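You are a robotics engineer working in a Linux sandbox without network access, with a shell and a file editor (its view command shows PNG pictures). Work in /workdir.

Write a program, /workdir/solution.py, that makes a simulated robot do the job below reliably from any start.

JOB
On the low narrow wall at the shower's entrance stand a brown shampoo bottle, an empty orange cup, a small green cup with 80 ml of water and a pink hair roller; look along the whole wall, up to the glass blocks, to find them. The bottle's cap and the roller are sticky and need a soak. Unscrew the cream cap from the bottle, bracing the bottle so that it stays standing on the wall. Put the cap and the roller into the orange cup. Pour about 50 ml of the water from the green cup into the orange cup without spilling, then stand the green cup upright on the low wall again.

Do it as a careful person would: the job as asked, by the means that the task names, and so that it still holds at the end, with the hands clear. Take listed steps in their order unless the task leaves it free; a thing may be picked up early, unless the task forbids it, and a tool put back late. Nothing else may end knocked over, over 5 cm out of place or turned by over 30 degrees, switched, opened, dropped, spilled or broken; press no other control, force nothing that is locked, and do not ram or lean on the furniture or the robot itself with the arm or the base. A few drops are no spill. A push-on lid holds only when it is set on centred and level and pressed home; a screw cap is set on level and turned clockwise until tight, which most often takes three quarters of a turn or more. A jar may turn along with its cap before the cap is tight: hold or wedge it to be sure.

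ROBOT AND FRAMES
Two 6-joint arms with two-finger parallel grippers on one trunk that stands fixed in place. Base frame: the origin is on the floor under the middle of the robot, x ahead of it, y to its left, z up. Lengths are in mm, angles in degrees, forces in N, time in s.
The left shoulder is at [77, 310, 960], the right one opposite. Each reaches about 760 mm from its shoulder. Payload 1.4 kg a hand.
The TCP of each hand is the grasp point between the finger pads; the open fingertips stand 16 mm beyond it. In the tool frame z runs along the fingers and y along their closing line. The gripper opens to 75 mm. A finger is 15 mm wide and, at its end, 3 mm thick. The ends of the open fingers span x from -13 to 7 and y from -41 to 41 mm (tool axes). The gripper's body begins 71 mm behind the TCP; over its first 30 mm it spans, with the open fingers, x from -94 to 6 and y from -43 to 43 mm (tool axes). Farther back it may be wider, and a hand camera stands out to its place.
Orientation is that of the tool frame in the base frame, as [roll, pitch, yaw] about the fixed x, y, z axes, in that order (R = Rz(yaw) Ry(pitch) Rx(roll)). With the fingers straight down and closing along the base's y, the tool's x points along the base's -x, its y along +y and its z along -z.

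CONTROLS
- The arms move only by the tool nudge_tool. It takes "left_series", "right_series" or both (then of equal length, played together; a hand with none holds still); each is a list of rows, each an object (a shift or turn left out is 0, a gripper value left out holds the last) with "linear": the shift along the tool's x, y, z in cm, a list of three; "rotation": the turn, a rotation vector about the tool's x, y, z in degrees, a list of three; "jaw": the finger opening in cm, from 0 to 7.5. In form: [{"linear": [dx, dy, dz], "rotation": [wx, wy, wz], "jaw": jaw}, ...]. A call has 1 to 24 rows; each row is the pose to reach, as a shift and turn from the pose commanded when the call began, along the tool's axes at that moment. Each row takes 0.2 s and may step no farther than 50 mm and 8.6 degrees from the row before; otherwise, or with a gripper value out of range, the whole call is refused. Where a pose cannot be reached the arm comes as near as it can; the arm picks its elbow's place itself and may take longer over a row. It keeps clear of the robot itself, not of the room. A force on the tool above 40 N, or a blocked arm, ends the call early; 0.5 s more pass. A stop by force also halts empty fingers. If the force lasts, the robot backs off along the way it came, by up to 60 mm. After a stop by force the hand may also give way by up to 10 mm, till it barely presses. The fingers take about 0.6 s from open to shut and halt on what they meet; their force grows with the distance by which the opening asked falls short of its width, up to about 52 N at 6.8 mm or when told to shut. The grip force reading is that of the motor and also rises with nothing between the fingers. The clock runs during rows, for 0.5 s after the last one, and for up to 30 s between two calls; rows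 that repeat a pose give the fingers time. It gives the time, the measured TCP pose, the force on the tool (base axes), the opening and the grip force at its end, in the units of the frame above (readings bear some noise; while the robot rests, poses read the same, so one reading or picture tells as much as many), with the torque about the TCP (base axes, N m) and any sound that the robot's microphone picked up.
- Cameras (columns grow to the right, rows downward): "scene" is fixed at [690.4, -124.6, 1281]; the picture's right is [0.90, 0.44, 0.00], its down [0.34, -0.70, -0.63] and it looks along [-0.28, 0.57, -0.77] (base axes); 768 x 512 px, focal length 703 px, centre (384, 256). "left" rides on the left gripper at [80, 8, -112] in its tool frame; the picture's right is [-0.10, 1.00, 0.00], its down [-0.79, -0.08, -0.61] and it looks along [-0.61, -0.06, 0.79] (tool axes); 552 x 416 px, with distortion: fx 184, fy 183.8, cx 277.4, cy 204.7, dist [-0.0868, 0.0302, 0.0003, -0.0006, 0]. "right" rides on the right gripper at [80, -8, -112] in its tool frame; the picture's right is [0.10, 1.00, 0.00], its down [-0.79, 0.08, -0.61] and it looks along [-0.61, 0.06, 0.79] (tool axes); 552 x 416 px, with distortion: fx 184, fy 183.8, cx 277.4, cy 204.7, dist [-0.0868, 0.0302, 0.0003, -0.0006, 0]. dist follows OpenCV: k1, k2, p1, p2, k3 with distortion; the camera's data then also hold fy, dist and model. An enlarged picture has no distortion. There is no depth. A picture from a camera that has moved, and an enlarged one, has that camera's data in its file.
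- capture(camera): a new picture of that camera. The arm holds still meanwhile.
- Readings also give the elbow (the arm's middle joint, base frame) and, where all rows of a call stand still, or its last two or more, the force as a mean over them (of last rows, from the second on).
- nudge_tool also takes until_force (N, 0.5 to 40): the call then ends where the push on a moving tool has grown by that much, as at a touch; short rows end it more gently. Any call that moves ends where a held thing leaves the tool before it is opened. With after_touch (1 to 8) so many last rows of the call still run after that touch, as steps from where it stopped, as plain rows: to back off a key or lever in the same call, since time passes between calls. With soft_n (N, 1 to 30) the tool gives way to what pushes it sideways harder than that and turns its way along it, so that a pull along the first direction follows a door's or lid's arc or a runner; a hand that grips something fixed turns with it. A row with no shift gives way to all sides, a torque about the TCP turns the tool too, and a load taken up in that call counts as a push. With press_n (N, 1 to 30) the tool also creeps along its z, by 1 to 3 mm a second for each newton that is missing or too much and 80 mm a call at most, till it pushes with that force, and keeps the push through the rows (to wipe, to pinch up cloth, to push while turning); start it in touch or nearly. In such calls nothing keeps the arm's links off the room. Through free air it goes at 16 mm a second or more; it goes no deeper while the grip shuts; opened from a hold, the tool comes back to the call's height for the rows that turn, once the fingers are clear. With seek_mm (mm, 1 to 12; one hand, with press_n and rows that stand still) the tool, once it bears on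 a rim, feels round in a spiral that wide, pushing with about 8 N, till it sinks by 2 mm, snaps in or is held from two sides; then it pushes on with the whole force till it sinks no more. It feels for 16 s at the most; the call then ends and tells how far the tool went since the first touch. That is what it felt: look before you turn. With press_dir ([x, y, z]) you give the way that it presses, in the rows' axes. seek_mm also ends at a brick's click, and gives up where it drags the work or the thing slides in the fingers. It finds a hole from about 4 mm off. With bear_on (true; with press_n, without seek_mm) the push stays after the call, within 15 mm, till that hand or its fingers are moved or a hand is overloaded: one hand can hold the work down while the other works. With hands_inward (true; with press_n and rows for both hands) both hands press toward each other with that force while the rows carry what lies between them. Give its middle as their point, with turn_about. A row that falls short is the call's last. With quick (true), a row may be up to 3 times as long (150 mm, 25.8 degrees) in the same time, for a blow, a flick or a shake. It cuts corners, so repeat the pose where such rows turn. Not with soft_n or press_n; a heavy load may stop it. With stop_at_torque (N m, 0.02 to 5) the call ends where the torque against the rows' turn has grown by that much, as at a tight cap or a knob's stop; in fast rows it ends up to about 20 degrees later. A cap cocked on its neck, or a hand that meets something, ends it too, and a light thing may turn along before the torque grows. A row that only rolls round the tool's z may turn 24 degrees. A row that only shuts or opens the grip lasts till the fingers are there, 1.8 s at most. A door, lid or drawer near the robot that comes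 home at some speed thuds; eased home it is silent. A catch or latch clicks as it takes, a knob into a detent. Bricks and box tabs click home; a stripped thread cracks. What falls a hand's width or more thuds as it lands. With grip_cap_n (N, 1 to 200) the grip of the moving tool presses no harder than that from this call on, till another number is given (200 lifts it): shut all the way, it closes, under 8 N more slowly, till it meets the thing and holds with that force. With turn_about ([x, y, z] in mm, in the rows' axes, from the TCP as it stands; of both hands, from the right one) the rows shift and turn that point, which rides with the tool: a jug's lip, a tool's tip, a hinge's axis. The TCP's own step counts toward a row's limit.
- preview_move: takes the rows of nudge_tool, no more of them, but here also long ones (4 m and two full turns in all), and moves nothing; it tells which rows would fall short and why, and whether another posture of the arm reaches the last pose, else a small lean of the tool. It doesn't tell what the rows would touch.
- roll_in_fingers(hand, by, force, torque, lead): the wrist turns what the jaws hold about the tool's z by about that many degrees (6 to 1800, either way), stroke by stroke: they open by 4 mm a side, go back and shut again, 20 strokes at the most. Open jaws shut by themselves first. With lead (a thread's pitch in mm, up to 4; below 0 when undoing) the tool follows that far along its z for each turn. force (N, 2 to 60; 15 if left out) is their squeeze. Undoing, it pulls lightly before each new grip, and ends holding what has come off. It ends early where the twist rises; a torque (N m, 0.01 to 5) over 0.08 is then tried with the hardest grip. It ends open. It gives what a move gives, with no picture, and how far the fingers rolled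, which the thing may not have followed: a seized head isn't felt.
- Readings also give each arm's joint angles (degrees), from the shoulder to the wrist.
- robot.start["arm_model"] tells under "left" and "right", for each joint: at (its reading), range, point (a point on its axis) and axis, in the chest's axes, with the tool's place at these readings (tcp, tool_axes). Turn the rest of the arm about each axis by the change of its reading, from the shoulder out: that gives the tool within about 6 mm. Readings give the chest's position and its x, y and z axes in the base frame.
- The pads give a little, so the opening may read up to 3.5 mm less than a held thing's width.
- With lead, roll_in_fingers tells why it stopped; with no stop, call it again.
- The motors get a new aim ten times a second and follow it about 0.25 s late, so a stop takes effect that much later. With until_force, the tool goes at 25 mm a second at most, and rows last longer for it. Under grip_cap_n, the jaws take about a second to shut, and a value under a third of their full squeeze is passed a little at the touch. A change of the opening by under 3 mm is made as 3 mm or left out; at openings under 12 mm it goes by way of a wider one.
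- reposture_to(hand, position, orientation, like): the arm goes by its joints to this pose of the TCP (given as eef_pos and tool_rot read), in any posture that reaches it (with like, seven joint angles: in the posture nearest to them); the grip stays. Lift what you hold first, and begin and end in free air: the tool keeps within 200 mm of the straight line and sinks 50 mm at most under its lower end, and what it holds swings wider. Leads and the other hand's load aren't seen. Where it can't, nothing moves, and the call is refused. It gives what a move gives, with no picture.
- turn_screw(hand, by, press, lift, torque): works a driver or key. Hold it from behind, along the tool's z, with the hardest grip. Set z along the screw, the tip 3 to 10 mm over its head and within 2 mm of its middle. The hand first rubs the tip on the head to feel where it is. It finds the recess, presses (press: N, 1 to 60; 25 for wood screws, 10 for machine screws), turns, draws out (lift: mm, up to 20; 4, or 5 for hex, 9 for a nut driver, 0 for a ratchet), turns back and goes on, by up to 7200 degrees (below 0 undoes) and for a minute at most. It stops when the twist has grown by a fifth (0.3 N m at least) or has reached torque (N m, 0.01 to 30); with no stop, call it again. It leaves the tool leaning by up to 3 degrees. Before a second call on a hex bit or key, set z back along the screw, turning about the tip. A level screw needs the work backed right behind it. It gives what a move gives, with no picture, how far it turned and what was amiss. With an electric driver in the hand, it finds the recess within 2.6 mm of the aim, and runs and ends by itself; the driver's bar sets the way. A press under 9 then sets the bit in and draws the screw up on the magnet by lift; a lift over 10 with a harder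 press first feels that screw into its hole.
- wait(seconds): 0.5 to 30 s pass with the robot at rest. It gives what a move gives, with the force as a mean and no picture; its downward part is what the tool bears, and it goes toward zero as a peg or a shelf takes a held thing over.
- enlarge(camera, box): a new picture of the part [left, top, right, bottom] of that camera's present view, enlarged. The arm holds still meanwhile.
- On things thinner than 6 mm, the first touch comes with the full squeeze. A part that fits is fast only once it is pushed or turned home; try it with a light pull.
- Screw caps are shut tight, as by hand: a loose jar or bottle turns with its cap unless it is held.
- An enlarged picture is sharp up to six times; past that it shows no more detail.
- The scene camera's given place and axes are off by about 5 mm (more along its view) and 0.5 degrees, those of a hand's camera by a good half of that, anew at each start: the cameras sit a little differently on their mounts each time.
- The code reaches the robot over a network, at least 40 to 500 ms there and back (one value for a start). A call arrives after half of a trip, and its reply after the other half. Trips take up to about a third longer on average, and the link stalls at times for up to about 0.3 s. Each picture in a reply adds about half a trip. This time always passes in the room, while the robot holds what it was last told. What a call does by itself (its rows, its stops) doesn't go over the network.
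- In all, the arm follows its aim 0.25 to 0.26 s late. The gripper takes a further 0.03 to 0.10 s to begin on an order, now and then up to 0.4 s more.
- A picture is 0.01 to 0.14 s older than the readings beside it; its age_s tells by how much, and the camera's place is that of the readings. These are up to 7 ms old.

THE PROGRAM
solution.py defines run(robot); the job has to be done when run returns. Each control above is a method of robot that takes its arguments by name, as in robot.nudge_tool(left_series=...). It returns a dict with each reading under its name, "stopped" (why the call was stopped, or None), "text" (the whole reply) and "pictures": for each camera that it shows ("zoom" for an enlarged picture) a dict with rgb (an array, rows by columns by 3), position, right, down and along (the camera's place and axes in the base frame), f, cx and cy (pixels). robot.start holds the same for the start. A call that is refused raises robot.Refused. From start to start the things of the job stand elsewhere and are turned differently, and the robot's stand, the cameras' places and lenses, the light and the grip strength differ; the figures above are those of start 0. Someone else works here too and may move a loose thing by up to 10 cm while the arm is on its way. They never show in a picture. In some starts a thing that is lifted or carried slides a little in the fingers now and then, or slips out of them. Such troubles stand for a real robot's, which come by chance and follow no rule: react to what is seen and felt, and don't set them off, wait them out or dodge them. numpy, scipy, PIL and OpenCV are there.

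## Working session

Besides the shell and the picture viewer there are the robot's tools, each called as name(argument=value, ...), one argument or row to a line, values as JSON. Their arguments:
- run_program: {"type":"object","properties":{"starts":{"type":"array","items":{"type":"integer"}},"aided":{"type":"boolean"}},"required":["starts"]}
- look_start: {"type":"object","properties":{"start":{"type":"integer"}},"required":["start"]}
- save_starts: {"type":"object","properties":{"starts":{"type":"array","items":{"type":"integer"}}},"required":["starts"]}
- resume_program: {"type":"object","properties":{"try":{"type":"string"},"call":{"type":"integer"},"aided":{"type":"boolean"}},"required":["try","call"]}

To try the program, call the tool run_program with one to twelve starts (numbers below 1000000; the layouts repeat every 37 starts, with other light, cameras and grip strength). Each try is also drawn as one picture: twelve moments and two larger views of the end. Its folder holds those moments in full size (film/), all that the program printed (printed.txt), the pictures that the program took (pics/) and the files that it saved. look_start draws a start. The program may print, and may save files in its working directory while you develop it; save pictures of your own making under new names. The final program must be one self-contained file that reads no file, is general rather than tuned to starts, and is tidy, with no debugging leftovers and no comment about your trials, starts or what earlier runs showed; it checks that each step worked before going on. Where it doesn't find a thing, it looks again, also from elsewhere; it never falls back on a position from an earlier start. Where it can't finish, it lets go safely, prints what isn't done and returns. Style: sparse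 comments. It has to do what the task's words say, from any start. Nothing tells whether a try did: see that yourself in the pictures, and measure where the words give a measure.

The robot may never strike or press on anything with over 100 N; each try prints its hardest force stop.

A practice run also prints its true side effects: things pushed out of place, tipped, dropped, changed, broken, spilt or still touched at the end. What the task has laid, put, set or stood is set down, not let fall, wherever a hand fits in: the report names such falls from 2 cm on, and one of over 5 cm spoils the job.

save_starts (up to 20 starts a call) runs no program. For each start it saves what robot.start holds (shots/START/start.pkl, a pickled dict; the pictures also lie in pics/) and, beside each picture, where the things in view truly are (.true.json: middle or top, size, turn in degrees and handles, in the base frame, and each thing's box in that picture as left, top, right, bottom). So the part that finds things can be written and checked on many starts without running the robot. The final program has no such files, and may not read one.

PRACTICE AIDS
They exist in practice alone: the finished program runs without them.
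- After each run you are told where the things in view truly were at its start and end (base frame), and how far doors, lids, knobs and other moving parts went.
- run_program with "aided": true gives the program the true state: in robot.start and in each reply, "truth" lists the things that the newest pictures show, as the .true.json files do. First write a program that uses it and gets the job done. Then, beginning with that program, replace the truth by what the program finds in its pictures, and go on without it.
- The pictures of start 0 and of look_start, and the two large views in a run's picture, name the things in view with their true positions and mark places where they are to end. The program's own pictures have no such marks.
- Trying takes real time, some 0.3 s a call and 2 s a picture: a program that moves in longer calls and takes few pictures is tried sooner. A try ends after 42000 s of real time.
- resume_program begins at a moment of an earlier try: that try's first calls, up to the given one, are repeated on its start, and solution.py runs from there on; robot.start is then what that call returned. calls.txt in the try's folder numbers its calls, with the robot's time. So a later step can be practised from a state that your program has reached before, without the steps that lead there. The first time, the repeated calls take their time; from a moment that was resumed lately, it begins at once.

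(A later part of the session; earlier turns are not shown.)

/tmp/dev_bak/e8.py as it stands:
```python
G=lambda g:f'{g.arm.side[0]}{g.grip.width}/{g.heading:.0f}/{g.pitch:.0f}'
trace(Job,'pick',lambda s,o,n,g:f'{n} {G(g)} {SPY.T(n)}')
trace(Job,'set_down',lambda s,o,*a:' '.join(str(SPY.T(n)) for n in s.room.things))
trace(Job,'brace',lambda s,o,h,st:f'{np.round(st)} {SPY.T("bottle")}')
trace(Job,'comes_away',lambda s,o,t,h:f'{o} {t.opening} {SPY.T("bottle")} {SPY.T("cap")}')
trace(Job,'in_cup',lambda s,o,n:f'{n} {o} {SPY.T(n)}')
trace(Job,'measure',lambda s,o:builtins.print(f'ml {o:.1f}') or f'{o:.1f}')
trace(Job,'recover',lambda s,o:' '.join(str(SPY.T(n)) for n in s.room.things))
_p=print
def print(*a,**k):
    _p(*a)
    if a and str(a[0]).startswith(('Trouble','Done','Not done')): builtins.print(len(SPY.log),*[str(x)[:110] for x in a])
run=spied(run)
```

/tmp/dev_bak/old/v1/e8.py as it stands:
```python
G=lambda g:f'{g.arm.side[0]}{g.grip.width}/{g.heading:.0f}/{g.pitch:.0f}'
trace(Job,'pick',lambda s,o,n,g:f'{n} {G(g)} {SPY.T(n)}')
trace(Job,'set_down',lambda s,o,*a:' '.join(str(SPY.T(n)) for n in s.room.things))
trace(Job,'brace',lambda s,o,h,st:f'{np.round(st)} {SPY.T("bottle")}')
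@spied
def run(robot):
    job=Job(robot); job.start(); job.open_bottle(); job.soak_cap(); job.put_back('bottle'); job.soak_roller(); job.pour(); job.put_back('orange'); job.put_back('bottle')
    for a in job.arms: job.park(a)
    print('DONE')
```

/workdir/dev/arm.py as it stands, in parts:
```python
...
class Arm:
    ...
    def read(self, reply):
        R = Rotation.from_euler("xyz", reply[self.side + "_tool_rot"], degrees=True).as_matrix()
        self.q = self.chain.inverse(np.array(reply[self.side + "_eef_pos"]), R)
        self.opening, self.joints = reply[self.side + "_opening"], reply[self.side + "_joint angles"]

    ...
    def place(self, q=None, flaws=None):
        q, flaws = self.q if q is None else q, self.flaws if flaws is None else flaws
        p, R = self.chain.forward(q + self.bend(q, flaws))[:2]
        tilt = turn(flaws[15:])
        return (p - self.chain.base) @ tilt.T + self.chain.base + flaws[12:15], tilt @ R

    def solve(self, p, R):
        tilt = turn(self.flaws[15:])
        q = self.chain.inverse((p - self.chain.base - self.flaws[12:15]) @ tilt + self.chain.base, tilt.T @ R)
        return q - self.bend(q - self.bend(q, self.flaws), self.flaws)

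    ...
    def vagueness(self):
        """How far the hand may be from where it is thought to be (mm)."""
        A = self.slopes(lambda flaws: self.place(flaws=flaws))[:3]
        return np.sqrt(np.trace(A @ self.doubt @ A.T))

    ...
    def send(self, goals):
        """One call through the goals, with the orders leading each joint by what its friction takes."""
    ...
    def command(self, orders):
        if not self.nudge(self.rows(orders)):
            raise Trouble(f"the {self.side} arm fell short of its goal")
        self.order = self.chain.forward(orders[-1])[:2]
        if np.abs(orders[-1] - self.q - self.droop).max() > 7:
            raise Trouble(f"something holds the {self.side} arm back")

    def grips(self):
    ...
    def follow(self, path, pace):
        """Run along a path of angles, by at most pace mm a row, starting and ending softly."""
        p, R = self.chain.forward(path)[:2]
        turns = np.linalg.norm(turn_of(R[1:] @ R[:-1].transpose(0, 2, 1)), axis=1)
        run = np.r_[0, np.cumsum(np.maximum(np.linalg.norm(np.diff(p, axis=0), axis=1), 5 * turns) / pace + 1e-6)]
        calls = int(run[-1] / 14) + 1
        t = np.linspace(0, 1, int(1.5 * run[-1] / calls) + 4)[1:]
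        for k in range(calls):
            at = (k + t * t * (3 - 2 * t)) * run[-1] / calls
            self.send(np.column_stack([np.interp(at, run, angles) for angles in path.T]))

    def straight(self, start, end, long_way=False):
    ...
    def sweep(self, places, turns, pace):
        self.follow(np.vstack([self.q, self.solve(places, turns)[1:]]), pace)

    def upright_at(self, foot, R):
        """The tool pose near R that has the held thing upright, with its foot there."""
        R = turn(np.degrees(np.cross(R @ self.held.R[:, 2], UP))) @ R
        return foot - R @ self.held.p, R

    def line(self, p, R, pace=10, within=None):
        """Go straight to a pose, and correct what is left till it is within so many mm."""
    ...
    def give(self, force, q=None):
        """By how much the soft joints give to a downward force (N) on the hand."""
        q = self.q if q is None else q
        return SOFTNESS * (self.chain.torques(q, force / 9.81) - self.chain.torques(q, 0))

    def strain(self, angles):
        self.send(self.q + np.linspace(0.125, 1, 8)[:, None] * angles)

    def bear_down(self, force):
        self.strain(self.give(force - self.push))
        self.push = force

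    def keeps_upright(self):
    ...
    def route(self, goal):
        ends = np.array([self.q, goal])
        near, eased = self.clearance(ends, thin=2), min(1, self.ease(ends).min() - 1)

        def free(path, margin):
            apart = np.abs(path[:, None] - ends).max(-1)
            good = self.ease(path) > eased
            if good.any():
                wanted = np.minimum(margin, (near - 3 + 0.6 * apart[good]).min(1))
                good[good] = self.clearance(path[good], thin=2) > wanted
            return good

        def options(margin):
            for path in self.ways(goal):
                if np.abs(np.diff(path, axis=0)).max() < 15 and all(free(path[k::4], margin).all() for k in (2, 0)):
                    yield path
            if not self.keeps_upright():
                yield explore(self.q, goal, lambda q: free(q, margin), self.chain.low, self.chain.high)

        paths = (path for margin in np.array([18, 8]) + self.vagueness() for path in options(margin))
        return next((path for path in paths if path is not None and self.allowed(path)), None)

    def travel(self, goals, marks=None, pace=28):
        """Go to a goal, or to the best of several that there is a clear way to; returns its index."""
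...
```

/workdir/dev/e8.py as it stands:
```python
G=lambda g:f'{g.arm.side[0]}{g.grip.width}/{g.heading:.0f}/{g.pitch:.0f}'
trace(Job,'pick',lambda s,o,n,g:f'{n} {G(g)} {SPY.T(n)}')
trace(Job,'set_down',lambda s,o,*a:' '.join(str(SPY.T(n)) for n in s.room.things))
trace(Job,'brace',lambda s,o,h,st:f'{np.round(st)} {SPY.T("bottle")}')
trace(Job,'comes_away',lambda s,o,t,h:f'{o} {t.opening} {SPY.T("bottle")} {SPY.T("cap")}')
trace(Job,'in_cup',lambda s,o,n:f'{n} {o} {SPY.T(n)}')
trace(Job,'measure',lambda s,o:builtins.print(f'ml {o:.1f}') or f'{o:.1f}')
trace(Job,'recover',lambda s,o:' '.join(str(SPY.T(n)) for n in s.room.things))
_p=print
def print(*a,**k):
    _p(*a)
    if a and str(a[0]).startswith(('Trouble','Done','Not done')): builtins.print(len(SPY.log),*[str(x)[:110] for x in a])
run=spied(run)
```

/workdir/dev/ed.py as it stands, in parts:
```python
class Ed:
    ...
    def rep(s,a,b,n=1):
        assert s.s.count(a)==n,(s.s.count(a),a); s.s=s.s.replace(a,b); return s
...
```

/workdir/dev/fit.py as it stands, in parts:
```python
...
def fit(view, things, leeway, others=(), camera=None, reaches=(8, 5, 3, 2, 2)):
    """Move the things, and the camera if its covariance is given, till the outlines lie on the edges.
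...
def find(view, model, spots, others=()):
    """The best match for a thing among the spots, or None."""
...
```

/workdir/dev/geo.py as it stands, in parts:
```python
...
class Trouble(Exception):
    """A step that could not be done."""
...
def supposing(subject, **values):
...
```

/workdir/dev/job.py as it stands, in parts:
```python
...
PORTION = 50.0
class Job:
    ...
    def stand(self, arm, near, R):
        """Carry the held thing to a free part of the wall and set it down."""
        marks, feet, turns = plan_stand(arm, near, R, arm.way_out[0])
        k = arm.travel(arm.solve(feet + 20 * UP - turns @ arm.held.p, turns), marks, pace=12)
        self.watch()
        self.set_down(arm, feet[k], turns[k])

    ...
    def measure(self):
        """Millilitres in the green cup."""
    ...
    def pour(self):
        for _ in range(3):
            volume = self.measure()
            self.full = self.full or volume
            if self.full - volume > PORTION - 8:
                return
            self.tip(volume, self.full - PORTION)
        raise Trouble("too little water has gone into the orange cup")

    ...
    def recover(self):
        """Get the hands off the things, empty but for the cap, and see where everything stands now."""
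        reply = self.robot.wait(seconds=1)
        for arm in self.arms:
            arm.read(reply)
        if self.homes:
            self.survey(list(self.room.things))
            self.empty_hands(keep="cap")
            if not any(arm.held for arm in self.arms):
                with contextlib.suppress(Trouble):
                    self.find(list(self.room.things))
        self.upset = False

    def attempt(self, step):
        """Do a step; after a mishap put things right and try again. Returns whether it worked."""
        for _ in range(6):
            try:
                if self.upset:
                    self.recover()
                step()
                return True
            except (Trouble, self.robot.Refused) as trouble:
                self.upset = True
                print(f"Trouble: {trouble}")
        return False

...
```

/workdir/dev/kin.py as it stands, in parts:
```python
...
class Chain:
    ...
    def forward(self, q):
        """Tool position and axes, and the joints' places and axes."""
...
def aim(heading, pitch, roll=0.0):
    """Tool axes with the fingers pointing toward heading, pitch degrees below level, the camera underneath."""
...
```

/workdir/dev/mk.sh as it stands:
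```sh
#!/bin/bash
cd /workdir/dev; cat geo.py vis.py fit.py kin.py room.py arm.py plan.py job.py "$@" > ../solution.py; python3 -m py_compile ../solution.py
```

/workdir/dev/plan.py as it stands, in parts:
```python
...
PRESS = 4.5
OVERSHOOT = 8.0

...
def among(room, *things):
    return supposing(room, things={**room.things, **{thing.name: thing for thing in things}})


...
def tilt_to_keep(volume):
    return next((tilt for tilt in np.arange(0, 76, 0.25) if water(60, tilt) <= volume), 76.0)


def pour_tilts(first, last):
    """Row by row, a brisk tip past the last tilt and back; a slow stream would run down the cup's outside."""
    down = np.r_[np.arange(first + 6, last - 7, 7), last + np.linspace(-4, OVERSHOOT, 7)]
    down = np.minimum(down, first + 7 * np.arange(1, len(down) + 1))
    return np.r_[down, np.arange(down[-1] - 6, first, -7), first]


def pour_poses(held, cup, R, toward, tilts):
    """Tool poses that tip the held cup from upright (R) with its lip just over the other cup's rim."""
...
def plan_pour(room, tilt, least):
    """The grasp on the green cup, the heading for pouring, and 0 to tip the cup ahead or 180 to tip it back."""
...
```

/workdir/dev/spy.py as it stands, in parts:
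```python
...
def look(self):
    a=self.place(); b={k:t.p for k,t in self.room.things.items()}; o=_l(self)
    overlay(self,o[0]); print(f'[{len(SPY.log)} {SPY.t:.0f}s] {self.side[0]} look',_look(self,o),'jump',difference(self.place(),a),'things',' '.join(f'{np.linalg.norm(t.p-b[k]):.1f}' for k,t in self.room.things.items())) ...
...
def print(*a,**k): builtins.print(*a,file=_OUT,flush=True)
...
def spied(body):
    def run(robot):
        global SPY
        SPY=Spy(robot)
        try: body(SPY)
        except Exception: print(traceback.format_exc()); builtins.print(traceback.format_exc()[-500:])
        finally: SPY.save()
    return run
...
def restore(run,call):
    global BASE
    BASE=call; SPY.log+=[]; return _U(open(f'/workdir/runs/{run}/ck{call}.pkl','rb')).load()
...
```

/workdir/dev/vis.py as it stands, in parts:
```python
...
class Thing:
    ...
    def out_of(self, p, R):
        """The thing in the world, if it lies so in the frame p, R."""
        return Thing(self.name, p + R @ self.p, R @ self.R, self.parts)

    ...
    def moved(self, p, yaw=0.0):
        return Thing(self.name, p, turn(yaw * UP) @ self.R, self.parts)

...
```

View /workdir/runs/041_start35/film.png

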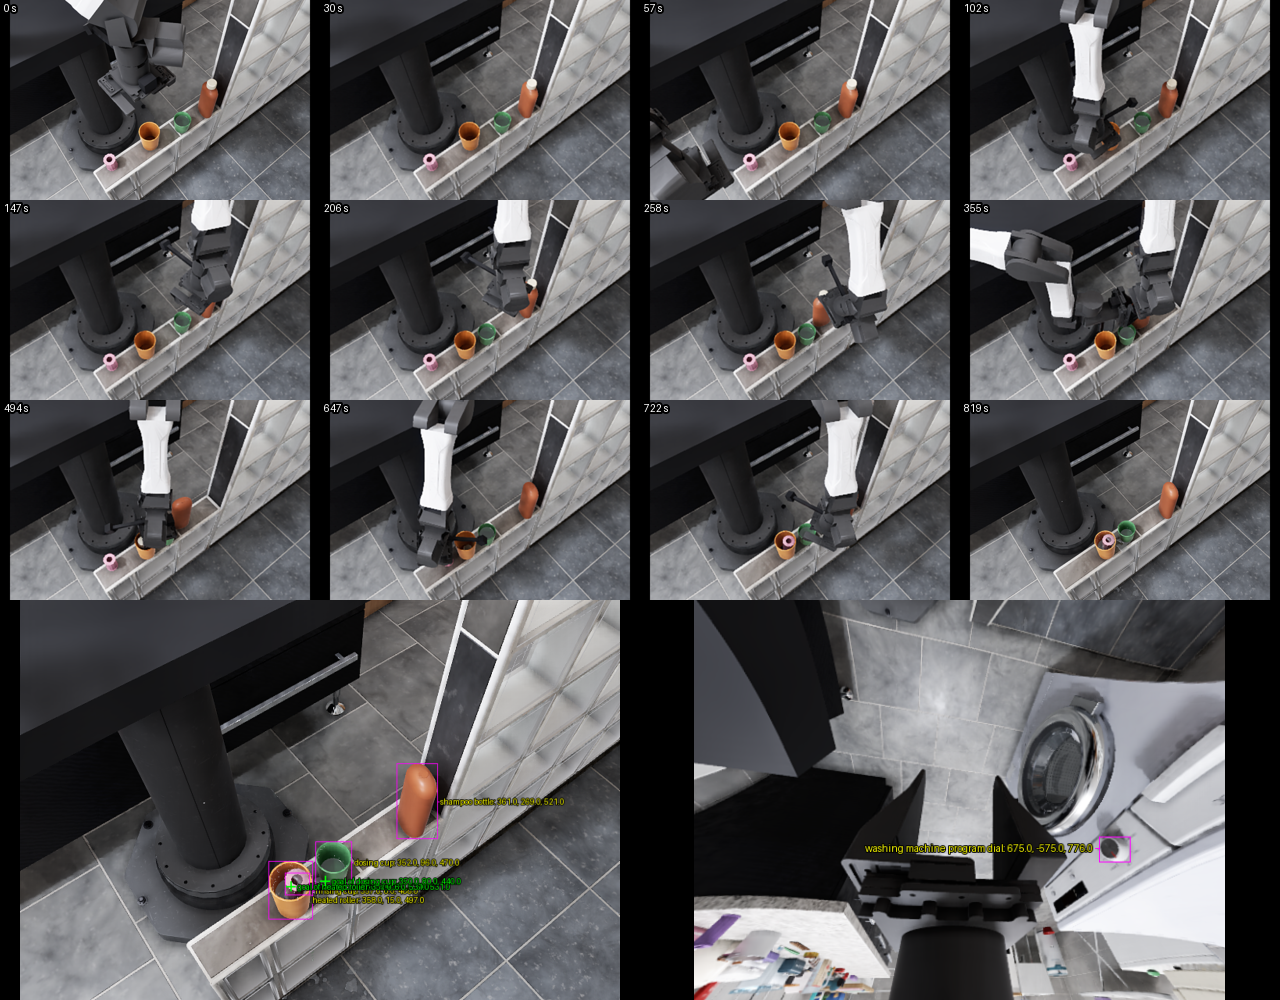

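```bash
cd /workdir/dev; mkdir -p old/v4; cp geo.py vis.py fit.py kin.py room.py arm.py plan.py job.py old/v4/
cat > /tmp/e.py <<'E'
from ed import Ed
with Ed('arm.py') as e:
    e.rep('''        self.order = self.chain.forward(orders[-1])[:2]
        if np.abs(orders[-1] - self.q - self.droop).max() > 7:
            raise Trouble(f"something holds the {self.side} arm back")
''','''        self.order = self.chain.forward(orders[-1])[:2]
''')
    e.rep('''            self.send(np.column_stack([np.interp(at, run, angles) for angles in path.T]))
''','''            goals = np.column_stack([np.interp(at, run, angles) for angles in path.T])
            self.send(goals)
            if np.abs(goals[-1] - self.q).max() > 7:
                raise Trouble(f"something holds the {self.side} arm back")
''')
    e.rep('''        self.strain(self.give(force - self.push))
        self.push = force
''','''        more, self.push = force - self.push, force
        self.strain(self.give(more))
''')
    e.rep('''        paths = (path for margin in np.array([18, 8]) + self.vagueness() for path in options(margin))
''','''        margins = np.r_[18, 8, [1] * bool(self.held)] + self.vagueness()
        paths = (path for margin in margins for path in options(margin))
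''')
with Ed('plan.py') as e:
    e.rep('OVERSHOOT = 8.0','OVERSHOOT = 5.5')
    e.rep('''    down = np.r_[np.arange(first + 6, last - 7, 7), last + np.linspace(-4, OVERSHOOT, 7)]
''','''    peak = last + OVERSHOOT
    down = np.r_[np.arange(first + 6, peak - 15, 7), peak + np.arange(-12, 1, 2)]
''')
E
PYTHONPATH=. python3 /tmp/e.py; ./mk.sh spy.py e8.py; cat t12.py; grep -E "CK|pick" ../runs/041_start14/trace.txt ../runs/041_start35/trace.txt | grep -B1 green; ls e*.py
```

```text
import pickle,glob,sys,numpy as np
for d in sorted(glob.glob('/workdir/runs/'+sys.argv[1]+'*')):
    start,log=pickle.load(open(d+'/log.pkl','rb')); T={}; t0=0
    for i,(n,kw,o) in enumerate(log):
        B=dict(T)
        for t in o.get('truth',[]) or []: T[t['name']]=t
        if n=='nudge_tool' and 'dosing cup' in B and B['dosing cup']['tilt']>15 and T['dosing cup']['tilt']>15 and log[i-1][0]=='preview_move':
            s=[k for k in kw if 'series' in k][0]; rot=[np.linalg.norm(r['rotation']) for r in kw[s]]; f=lambda X,k:(X[k]['centre'],X[k]['tilt'])
            print(d[-11:],i+1,'rows',len(rot),'peak',round(max(rot)),'dt',round(o['t']-t0,1),'green',f(B,'dosing cup'),f(T,'dosing cup'),'orange',f(B,'rinsing cup'),f(T,'rinsing cup'),'roller',f(B,'heated roller'),f(T,'heated roller'))
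        t0=o.get('t',t0)
../runs/041_start14/trace.txt:CK 343 after pick
../runs/041_start14/trace.txt:[343 578s cpu1.9]  pick green l58/30/100 green[344, 195, 475] y-174 t0
--
../runs/041_start35/trace.txt:CK 113 after pick
../runs/041_start35/trace.txt:[113 178s cpu2.2]  pick green l58/10/90 green[356, 157, 475] y-129 t0
--
../runs/041_start35/trace.txt:CK 466 after pick
../runs/041_start35/trace.txt:[466 744s cpu2.0]  pick green l58/30/100 green[361, 92, 475] y-89 t0
e1.py
e10.py
e11.py
e12.py
e13.py
e14.py
e15.py
e16.py
e17.py
e2.py
e3.py
e4.py
e5.py
e6.py
e7.py
e8.py
e9.py
ed.py
```

```bash
cd /workdir/dev; cat > e18.py <<'E'


def body(robot):
    job=restore('041_start14',343); room=job.room; arm=job.left
    g=arm.held.out_of(*arm.place()); place=np.r_[g.p[:2],440]
    first,last=tilt_to_keep(job.full)-11,tilt_to_keep(job.full-PORTION)
    with among(room,Thing('green',place)), supposing(arm,held=None):
        grasp,heading,way=plan_pour(room,last,3.5)
    fake=room.things['orange'].moved(room.things['orange'].p+np.array([110,0,40]))
    def poses(tilts):
        R = arm.upright_at(place, aim(heading, grasp.pitch))[1]
        return pour_poses(arm.held, fake, R, aim(heading + way, 0)[:, 2], np.array(tilts))
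    arm.travel(arm.solve(*poses([0]))[0], pace=12); arm.look()
    arm.sweep(*poses(np.linspace(0, first, 12)), pace=10); arm.look()
    arm.line(*(part[0] for part in poses([first])),within=1)
    arm.send(arm.solve(*poses(pour_tilts(first, last))))
    arm.sweep(*poses(np.linspace(first, 0, 12)), pace=10); arm.look()
    job.stand(arm, place, aim(grasp.heading, grasp.pitch))
    builtins.print('full',job.full,'left',job.measure(),first,last)
run=spied(body)
E
./mk.sh spy.py e8.py e18.py
```

```text
(no output)
```

resume_program(
  try="041_start14",
  call=343,
  aided=true,
)

```text
start 14: the program ran to its end; ended at 616 s after 15 calls; force stops 0; side effects: spilled 46 ml or g; dosing cup is still touched; something was spilt; picture: runs/042_start14/film.png
truly, at the start (base frame, mm): shampoo bottle middle [369.0, 398.0, 521.0], turned -87.0 degrees; shampoo bottle cap middle [369.0, 398.0, 615.0], turned -87.0 degrees; rinsing cup middle [354.0, 100.0, 488.0], turned 102.0 degrees; heated roller middle [352.0, 26.0, 470.0], turned 1.0 degrees; dosing cup middle [345.0, 196.0, 470.0], turned -174.0 degrees; shower ledge top [350.0, 230.0, 440.0], turned 0.0 degrees
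truly, at the end (base frame, mm): shampoo bottle middle [361.0, 390.0, 521.0], turned -90.0 degrees; shampoo bottle cap middle [359.0, 105.0, 456.0], turned -176.0 degrees; rinsing cup middle [355.0, 101.0, 488.0], turned 101.0 degrees; heated roller middle [357.0, 106.0, 497.0], turned 6.0 degrees; dosing cup middle [458.0, 156.0, 576.0], turned -164.0 degrees; shower ledge top [350.0, 230.0, 440.0], turned 0.0 degrees
truly, parts that move: washing machine program dial turns from 0 (shut) to 315 (open) degrees: -0 at the start, -0 to -0 on the way, -0 at the end; washing machine soap drawer slides from 0 (shut) to 200 (open) mm: 0 at the start, 0 to 0 on the way, 0 at the end; washing machine power button slides from 0 (shut) to 2 (open) mm: -0 at the start, -0 to -0 on the way, -0 at the end
", line 2067, in body
    arm.sweep(*poses(np.linspace(first, 0, 12)), pace=10); arm.look()
    ~~~~~~~~~^^^^^^^^^^^^^^^^^^^^^^^^^^^^^^^^^^^^^^^^^^^^
  File "solution.py", line 1031, in sweep
    self.follow(np.vstack([self.q, self.solve(places, turns)[1:]]), pace)
    ~~~~~~~~~~~^^^^^^^^^^^^^^^^^^^^^^^^^^^^^^^^^^^^^^^^^^^^^^^^^^^^^^^^^^
  File "solution.py", line 1019, in follow
    raise Trouble(f"something holds the {self.side} arm back")
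<run_path>.Trouble: something holds the left arm back
```

```bash
cd /workdir/runs/042_start14; cat trace.txt | cut -c1-250 | head -30; python3 - <<'E'
import pickle,numpy as np
np.set_printoptions(precision=1,suppress=True,linewidth=200)
st,log=pickle.load(open('log.pkl','rb'))
for i,(n,kw,e) in enumerate(log,1):
    T={t['name']:t for t in e.get('truth',[]) or []}
    b=T.get('dosing cup')
    print(i,n,{k:(len(v) if isinstance(v,list) and 'series' in k else v) for k,v in kw.items()},e.get('t'),e.get('left_eef_pos'),e.get('left_opening'),e.get('left_contact_force'),e.get('left_joint angles'),b and (b['centre'],b['tilt']))
E
```

```text
[3 590s cpu0.1] l travel q [-12. 106.  14.  70.  -8. -50.] err [-0.16, 0.71, -0.03, 0.65, 0.26, 0.12]
[4 590s] l look held 0.86/120 [-6.3  0.3 46.1] [ 10.5  -0.1 -56.3] o0.56/15 b0.00/0 vague 2.0 jump [24.6 -3.1  1.8 -0.8 -4.1 -0.2] things 0.0 0.0
[7 597s] l look held 0.89/125 [-7.2 -0.  46.4] [ 11.   -0.2 -56.2] o0.00/0 b0.01/1 vague 2.2 jump [-1.7  1.4 -0.9  0.5  0.7 -0. ] things 0.0 0.0
[12 604s cpu0.1] l line [503.9 140.3 614.3] miss [-0.1 -1.8  1.3 -0.  -0.1 -0.1]
Traceback (most recent call last):
  File "solution.py", line 2015, in run
    try: body(SPY)
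         ~~~~^^^^^
  File "solution.py", line 2067, in body
    arm.sweep(*poses(np.linspace(first, 0, 12)), pace=10); arm.look()
    ~~~~~~~~~^^^^^^^^^^^^^^^^^^^^^^^^^^^^^^^^^^^^^^^^^^^^
  File "solution.py", line 1031, in sweep
    self.follow(np.vstack([self.q, self.solve(places, turns)[1:]]), pace)
    ~~~~~~~~~~~^^^^^^^^^^^^^^^^^^^^^^^^^^^^^^^^^^^^^^^^^^^^^^^^^^^^^^^^^^
  File "solution.py", line 1019, in follow
    raise Trouble(f"something holds the {self.side} arm back")
<run_path>.Trouble: something holds the left arm back

1 preview_move {'left_series': 24} None None None None None ([344.0, 195.0, 476.0], 0)
2 nudge_tool {'left_series': 21} 584.7 [368.9, 187.4, 612.6] 55.9 [0.0, -0.2, -1.2] [11.7, 69.2, 0.0, 92.7, 28.3, 83.8, 42.1] ([370.0, 187.0, 597.0], 1)
3 nudge_tool {'left_series': 21} 589.8 [479.5, 154.5, 587.5] 55.9 [1.0, -0.4, -2.6] [11.9, 105.4, 0.0, 16.4, 69.6, 82.3, 50.2] ([519.0, 148.0, 594.0], 5)
4 enlarge {'camera': 'left', 'box': [0, 0, 552, 416]} None None None None None ([507.0, 150.0, 588.0], 3)
5 nudge_tool {'left_series': 13} 593.9 [500.4, 140.3, 605.4] 55.9 [-4.7, 1.3, 0.5] [16.4, 88.2, 0.0, 44.5, 50.1, 92.7, 55.9] ([442.0, 160.0, 569.0], 11)
6 nudge_tool {'left_series': 13} 597.3 [476.6, 142.3, 602.5] 55.9 [4.9, -1.3, -5.4] [21.4, 78.7, 0.0, 66.0, 35.8, 104.8, 60.0] ([478.0, 146.0, 588.0], 24)
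7 enlarge {'camera': 'left', 'box': [0, 0, 552, 416]} None None None None None ([478.0, 146.0, 588.0], 24)
8 nudge_tool {'left_series': 4} 599.6 [482.8, 139.1, 608.2] 55.9 [4.0, -1.6, -5.2] [21.5, 77.3, 0.0, 67.2, 34.1, 104.7, 59.8] ([484.0, 143.0, 594.0], 25)
9 nudge_tool {'left_series': 2} 600.8 [485.1, 139.7, 610.0] 55.9 [2.1, -0.6, -3.8] [21.3, 76.6, 0.0, 68.3, 32.9, 104.6, 60.0] ([486.0, 142.0, 596.0], 25)
10 nudge_tool {'left_series': 2} 602.0 [485.7, 138.0, 609.8] 55.9 [1.3, -0.5, -1.9] [21.5, 76.6, 0.0, 68.3, 32.5, 104.7, 59.8] ([487.0, 141.0, 596.0], 25)
11 nudge_tool {'left_series': 2} 603.3 [485.1, 139.3, 611.0] 55.9 [-3.9, 1.6, 2.0] [21.3, 76.8, 0.0, 67.6, 33.7, 104.6, 60.0] ([486.0, 141.0, 597.0], 25)
12 nudge_tool {'left_series': 2} 604.5 [484.8, 139.4, 610.4] 55.9 [1.2, 0.5, -0.6] [21.3, 76.7, 0.0, 68.1, 33.2, 104.6, 59.9] ([486.0, 141.0, 596.0], 25)
13 nudge_tool {'left_series': 18} 608.9 [485.0, 140.5, 611.1] 55.5 [-9.0, 2.3, 4.7] [21.2, 76.6, 0.0, 68.1, 33.4, 104.5, 60.0] ([485.0, 141.0, 598.0], 22)
14 nudge_tool {'left_series': 13} 612.4 [492.5, 147.2, 595.5] 55.5 [-6.9, 1.0, 3.7] [15.9, 90.4, 0.0, 42.9, 51.7, 92.8, 55.4] ([490.0, 147.0, 582.0], 9)
15 nudge_tool {'left_series': 13} 615.9 [470.7, 155.8, 588.1] 55.4 [1.8, -0.5, -4.3] [11.8, 102.6, 0.0, 22.8, 67.9, 82.0, 50.9] ([459.0, 156.0, 576.0], 6)
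```

View /workdir/runs/042_start14/film.png

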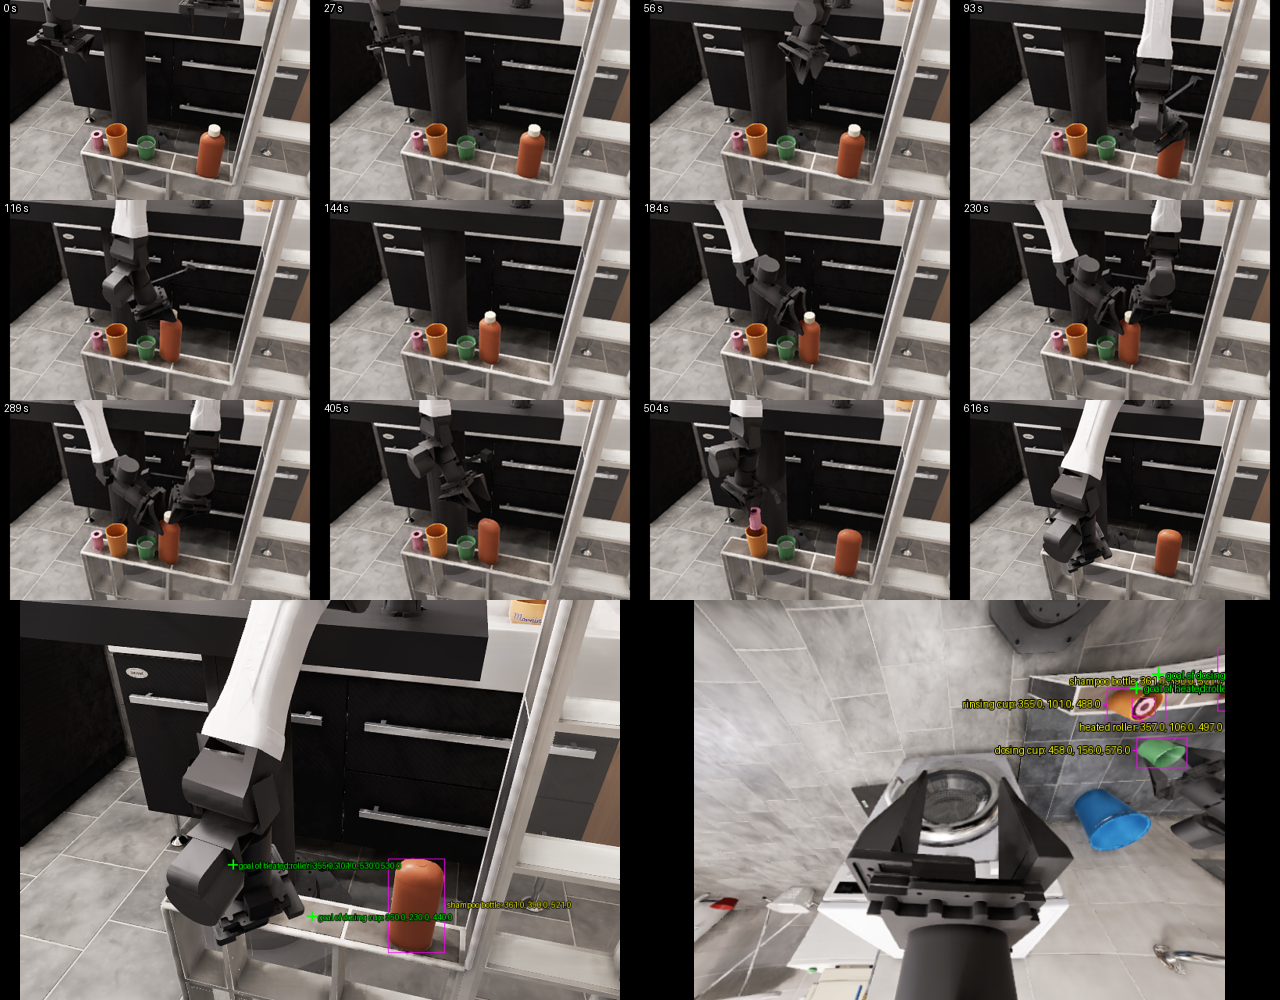

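```bash
cd /workdir/dev; sed -i 's/np.array(\[110,0,40\])/np.array([-75,20,30])/' e18.py; sed -i 's/^    arm.travel(arm.solve(\*poses(\[0\]))/    builtins.print(arm.ease(arm.solve(*poses(np.linspace(0,last+6,7)))), arm.clearance(arm.solve(*poses(np.linspace(0,last+6,7)))))\n&/' e18.py; ./mk.sh spy.py e8.py e18.py
```

```text
(no output)
```

resume_program(
  try="041_start14",
  call=343,
  aided=true,
)

```text
start 14: the program ran to its end; ended at 649 s after 39 calls; force stops 0; side effects: spilled 50 ml or g; something was spilt; picture: runs/043_start14/film.png
truly, at the start (base frame, mm): shampoo bottle middle [369.0, 398.0, 521.0], turned -87.0 degrees; shampoo bottle cap middle [369.0, 398.0, 615.0], turned -87.0 degrees; rinsing cup middle [354.0, 100.0, 488.0], turned 102.0 degrees; heated roller middle [352.0, 26.0, 470.0], turned 1.0 degrees; dosing cup middle [345.0, 196.0, 470.0], turned -174.0 degrees; shower ledge top [350.0, 230.0, 440.0], turned 0.0 degrees
truly, at the end (base frame, mm): shampoo bottle middle [361.0, 390.0, 521.0], turned -90.0 degrees; rinsing cup middle [355.0, 101.0, 488.0], turned 101.0 degrees; heated roller middle [357.0, 106.0, 497.0], turned 6.0 degrees; dosing cup middle [355.0, 201.0, 470.0], turned -165.0 degrees; shower ledge top [350.0, 230.0, 440.0], turned 0.0 degrees
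[40.  44.5 46.3 41.3 25.9 13.6  5.4] [10.1 11.8 22.4 25.3 29.  34.  39.9]
ml 10.4
full 62.59437976404301 left 10.426922270014744 27.25 69.5
```

```bash
cd /workdir/dev; cat > /tmp/e.py <<'E'
from ed import Ed
with Ed('plan.py') as e: e.rep('OVERSHOOT = 5.5','OVERSHOOT = 6.0')
with Ed('job.py') as e: e.rep('PORTION - 8','PORTION - 6')
with Ed('geo.py') as e:
    e.s='"""Unscrew the shampoo cap, put it and the hair roller into the orange cup, and pour 50 ml of water over them."""\n'+e.s
import re
for f in 'geo vis fit kin room arm plan job'.split():
    with Ed(f+'.py') as e: e.s=re.sub(r'\n{4,}','\n\n\n',e.s.strip('\n'))+'\n'
E
PYTHONPATH=. python3 /tmp/e.py
cat > mk.sh <<'E'
#!/bin/bash
cd /workdir/dev
python3 - geo.py vis.py fit.py kin.py room.py arm.py plan.py job.py "$@" <<'P'
import sys
open('../solution.py','w').write('\n\n\n'.join(open(f).read().strip('\n') for f in sys.argv[1:])+'\n')
P
python3 -m py_compile ../solution.py
E
./mk.sh; wc ../solution.py; awk 'length>124' ../solution.py | wc -l; awk 'length>120' ../solution.py | wc -l; python3 - <<'E'
import re,collections,ast
s=open('/workdir/solution.py').read()
c=collections.Counter(re.findall(r'[A-Za-z_]\w*',s))
t=ast.parse(s)
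for n in ast.walk(t):
    if isinstance(n,(ast.FunctionDef,ast.ClassDef)) and c[n.name]<2: print('unused',n.name)
    if isinstance(n,ast.Name) and isinstance(n.ctx,ast.Store) and c[n.id]<2: print('unused var',n.id)
    if isinstance(n,ast.Attribute) and isinstance(n.ctx,ast.Store) and c[n.attr]<2: print('unused attr',n.attr)
for f in ast.walk(t):
    if isinstance(f,ast.FunctionDef):
        loads={n.id for n in ast.walk(f) if isinstance(n,ast.Name) and isinstance(n.ctx,ast.Load)}
        for n in ast.walk(f):
            if isinstance(n,ast.Name) and isinstance(n.ctx,ast.Store) and n.id not in loads and n.id!='_': print(f.name,'local',n.id)
        for a in f.args.args:
            if a.arg not in loads and a.arg!='self': print(f.name,'arg',a.arg)
E
grep -n "#" ../solution.py; cat mock.py | head -40; cat t_all.py
```

```text
 1964 11758 96329 ../solution.py
2
16
95:# Colour, narrowest and widest radius, height.
99:# Hue, hue tolerance, saturation ramp, and a channel mix that drops at the outline.
615:# Boxes in the wall's frame: x along it toward the glass blocks, z up from its top.
716:# What sets an arm off its readings: joint offsets, sag per N m, the shoulder's shift and its tilt.
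1130:# Least marks to ask of a plan, and what settling for them counts in shifts.
1133:# Ways to hold the bottle, the firmest first: pitch, height, and how far the grasp point stays short of its axis.
1137:# Height of the grasp point, open and shut width of the fingers, their force, the mass, and the pitches that suit.
from v0 import loadshot
import time,sys,pickle
for f in ['geo','vis','fit','kin','room','arm','plan']: exec(compile(open(f+'.py').read(),f+'.py','exec'))
np.set_printoptions(precision=1, suppress=True, linewidth=200)
NM={'green':'dosing cup','roller':'heated roller','orange':'rinsing cup','bottle':'shampoo bottle'}
class Rob:
    def preview_move(s,**k): return {'text':''}
def world(i,seed=None):
    s,T=loadshot(i); r=Rob(); r.start=s; room=Room(r); L=T['shower ledge']
    room.origin=np.array(L['top'],float); room.R=turn([0,0,L['yaw']+90])
    room.things={k:Thing(k,T[n]['centre'][:2]+[440],turn([0,0,T[n]['yaw']])) for k,n in NM.items()}
    left,right=Arm(r,room,'left'),Arm(r,room,'right')
    left.q=np.array([30,10,100,60,0,0.]); right.q=np.array([-30,10,100,60,0,0.])
    if seed is not None:
        g=np.random.default_rng(seed+i)
        for a in (left,right): a.flaws=a.flaws+0.5*SPREAD*g.normal(size=len(SPREAD))
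    return room,left,right
from mock import *
G=lambda g:f'{g.arm.side[0]}{g.grip.width}/{g.heading:.0f}/{g.pitch:.0f}'
def show(room,s):
    t=room.things[s.goal.name]
    print(f' {t.name[0]}{room.along(t):.0f}>{room.along(s.goal):.0f} {G(s.grasp)}'+(f' LIFT' if s.lift>6 else '')+f' m{s.mark:.0f}',end=';')
    room.things[t.name]=t.moved(s.goal.p,s.yaw)
def back(k):
    if astray(room.things[k],homes[k]):
        for s in plan_return(room,homes,k): show(room,s)
for i in (map(int,sys.argv[1:]) if sys.argv[1:] else range(37)):
    room,L,Rr=world(i,0); homes={k:room.things[k] for k in('bottle','orange')}; t0=time.time()
    print(i,end='')
    try:
        shifts,holder,stance=plan_opening(room,homes,4)
        for s in shifts: show(room,s)
        print(' BRACE',holder.side[0],*np.round(stance[:3]).astype(int),'!'*len(plan_opening(room,homes,0.3)[0]),end='')
        b=room.things['bottle']; b.parts=b.parts[:1]; room.cap_tight=False; turner=L if holder is Rr else Rr
        with supposing(turner,held=Thing('cap',[0,0,17.4],aim(0,90).T),opening=30):
            if not plan_dip(turner,2,(0,-10,10,-20,-30)): print(' NODIP',end='')
        back('bottle')
        shifts,g=plan_access(room,homes,'roller',lambda least:plan_drop(room,'roller',23,least))
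        for s in shifts: show(room,s)
        print(' ROL',G(g),end=''); del room.things['roller']
        shifts,(g,*r)=plan_access(room,homes,'green',lambda least:plan_pour(room,69,least))
        for s in shifts: show(room,s)
        print(' POUR',G(g),*map(int,r),end=''); back('orange'); back('bottle')
        print(f' {time.time()-t0:.0f}s',flush=True)
    except Trouble as e: print(' TROUBLE',e,f'{time.time()-t0:.1f}s',flush=True)
```

```bash
cd /workdir/runs; grep -h "Trouble" 03[1-9]*/trace.txt 04*/trace.txt | sed 's/left\|right/X/' | sort | uniq -c | sort -rn; grep -l slipped */trace.txt; cd ../dev; cat > /tmp/e.py <<'E'
from ed import Ed
with Ed('job.py') as e:
    e.rep('''            except (Trouble, self.robot.Refused) as trouble:
                self.upset = True
                print(f"Trouble: {trouble}")
''','''            except Exception as trouble:
                self.upset = True
                print(f"{type(trouble).__name__}: {trouble}")
''')
    e.rep('''                    self.find(list(self.room.things))
''','''                    self.find(sorted({*self.room.things, *self.homes, "green"}))
''')
with Ed('e8.py') as e:
    e.rep('''    if a and str(a[0]).startswith(('Trouble','Done','Not done')):''','''    if sys.exception() and not isinstance(sys.exception(),Trouble): _p(traceback.format_exc())
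    if a and (sys.exception() or str(a[0]).startswith(('Done','Not done'))):''')
E
PYTHONPATH=. python3 /tmp/e.py; ./mk.sh spy.py e8.py; awk 'length>120 {print FILENAME": "FNR": "length}' geo.py vis.py fit.py kin.py room.py arm.py plan.py job.py
```

```text
     25 Trouble: there is no clear way for the X arm
     12 Trouble: something holds the X arm back
      7 Trouble: the wall is not in sight
      6 Trouble: the green is not where it was
      4 Trouble: the X arm fell short of its goal
      4 Trouble: moved: roller
      4 Trouble: moved: bottle
      3 Trouble: the X arm was stopped: stopped in row 5 (left hand): the arm was blocked (forearm on something outside); the commanded pose is now the measured one
      2 Trouble: the X arm was stopped: stopped in row 2 (left hand): the arm was blocked (forearm on something outside); the commanded pose is now the measured one
      2 Trouble: the X arm was stopped: stopped in row 10 (right hand): the arm was blocked; the commanded pose is now the measured one
      2 Trouble: row 1 steps farther than a row can; nothing moved
      2 <run_path>.Trouble: the X arm fell short of its goal
      2     raise Trouble(f"the {self.side} arm fell short of its goal")
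      1 Trouble: too little water has gone into the orange cup
      1 Trouble: the roller does not show in the orange cup
      1 Trouble: the green does not show where it was
      1 Trouble: the bottle or the orange cup is out of its place
      1 Trouble: the bottle does not show where it was set down
      1 Trouble: the X arm was stopped: stopped in row 6 (right hand): the arm was blocked; the commanded pose is now the measured one
      1 Trouble: the X arm was stopped: stopped in row 4 (left hand): the arm was blocked (forearm on something outside); the commanded pose is now the measured one
      1 Trouble: the X arm was stopped: stopped in row 2 (left hand): the held thing left the tool; the commanded pose is now the measured one
      1 <run_path>.Trouble: something holds the X arm back
      1     raise Trouble(f"something holds the {self.side} arm back")
kin.py: 18: 122
kin.py: 26: 125
arm.py: 93: 121
arm.py: 258: 122
arm.py: 267: 124
arm.py: 364: 124
arm.py: 369: 121
plan.py: 84: 121
plan.py: 89: 122
plan.py: 103: 127
plan.py: 110: 123
plan.py: 221: 122
plan.py: 231: 123
job.py: 234: 124
job.py: 312: 122
job.py: 463: 124
```

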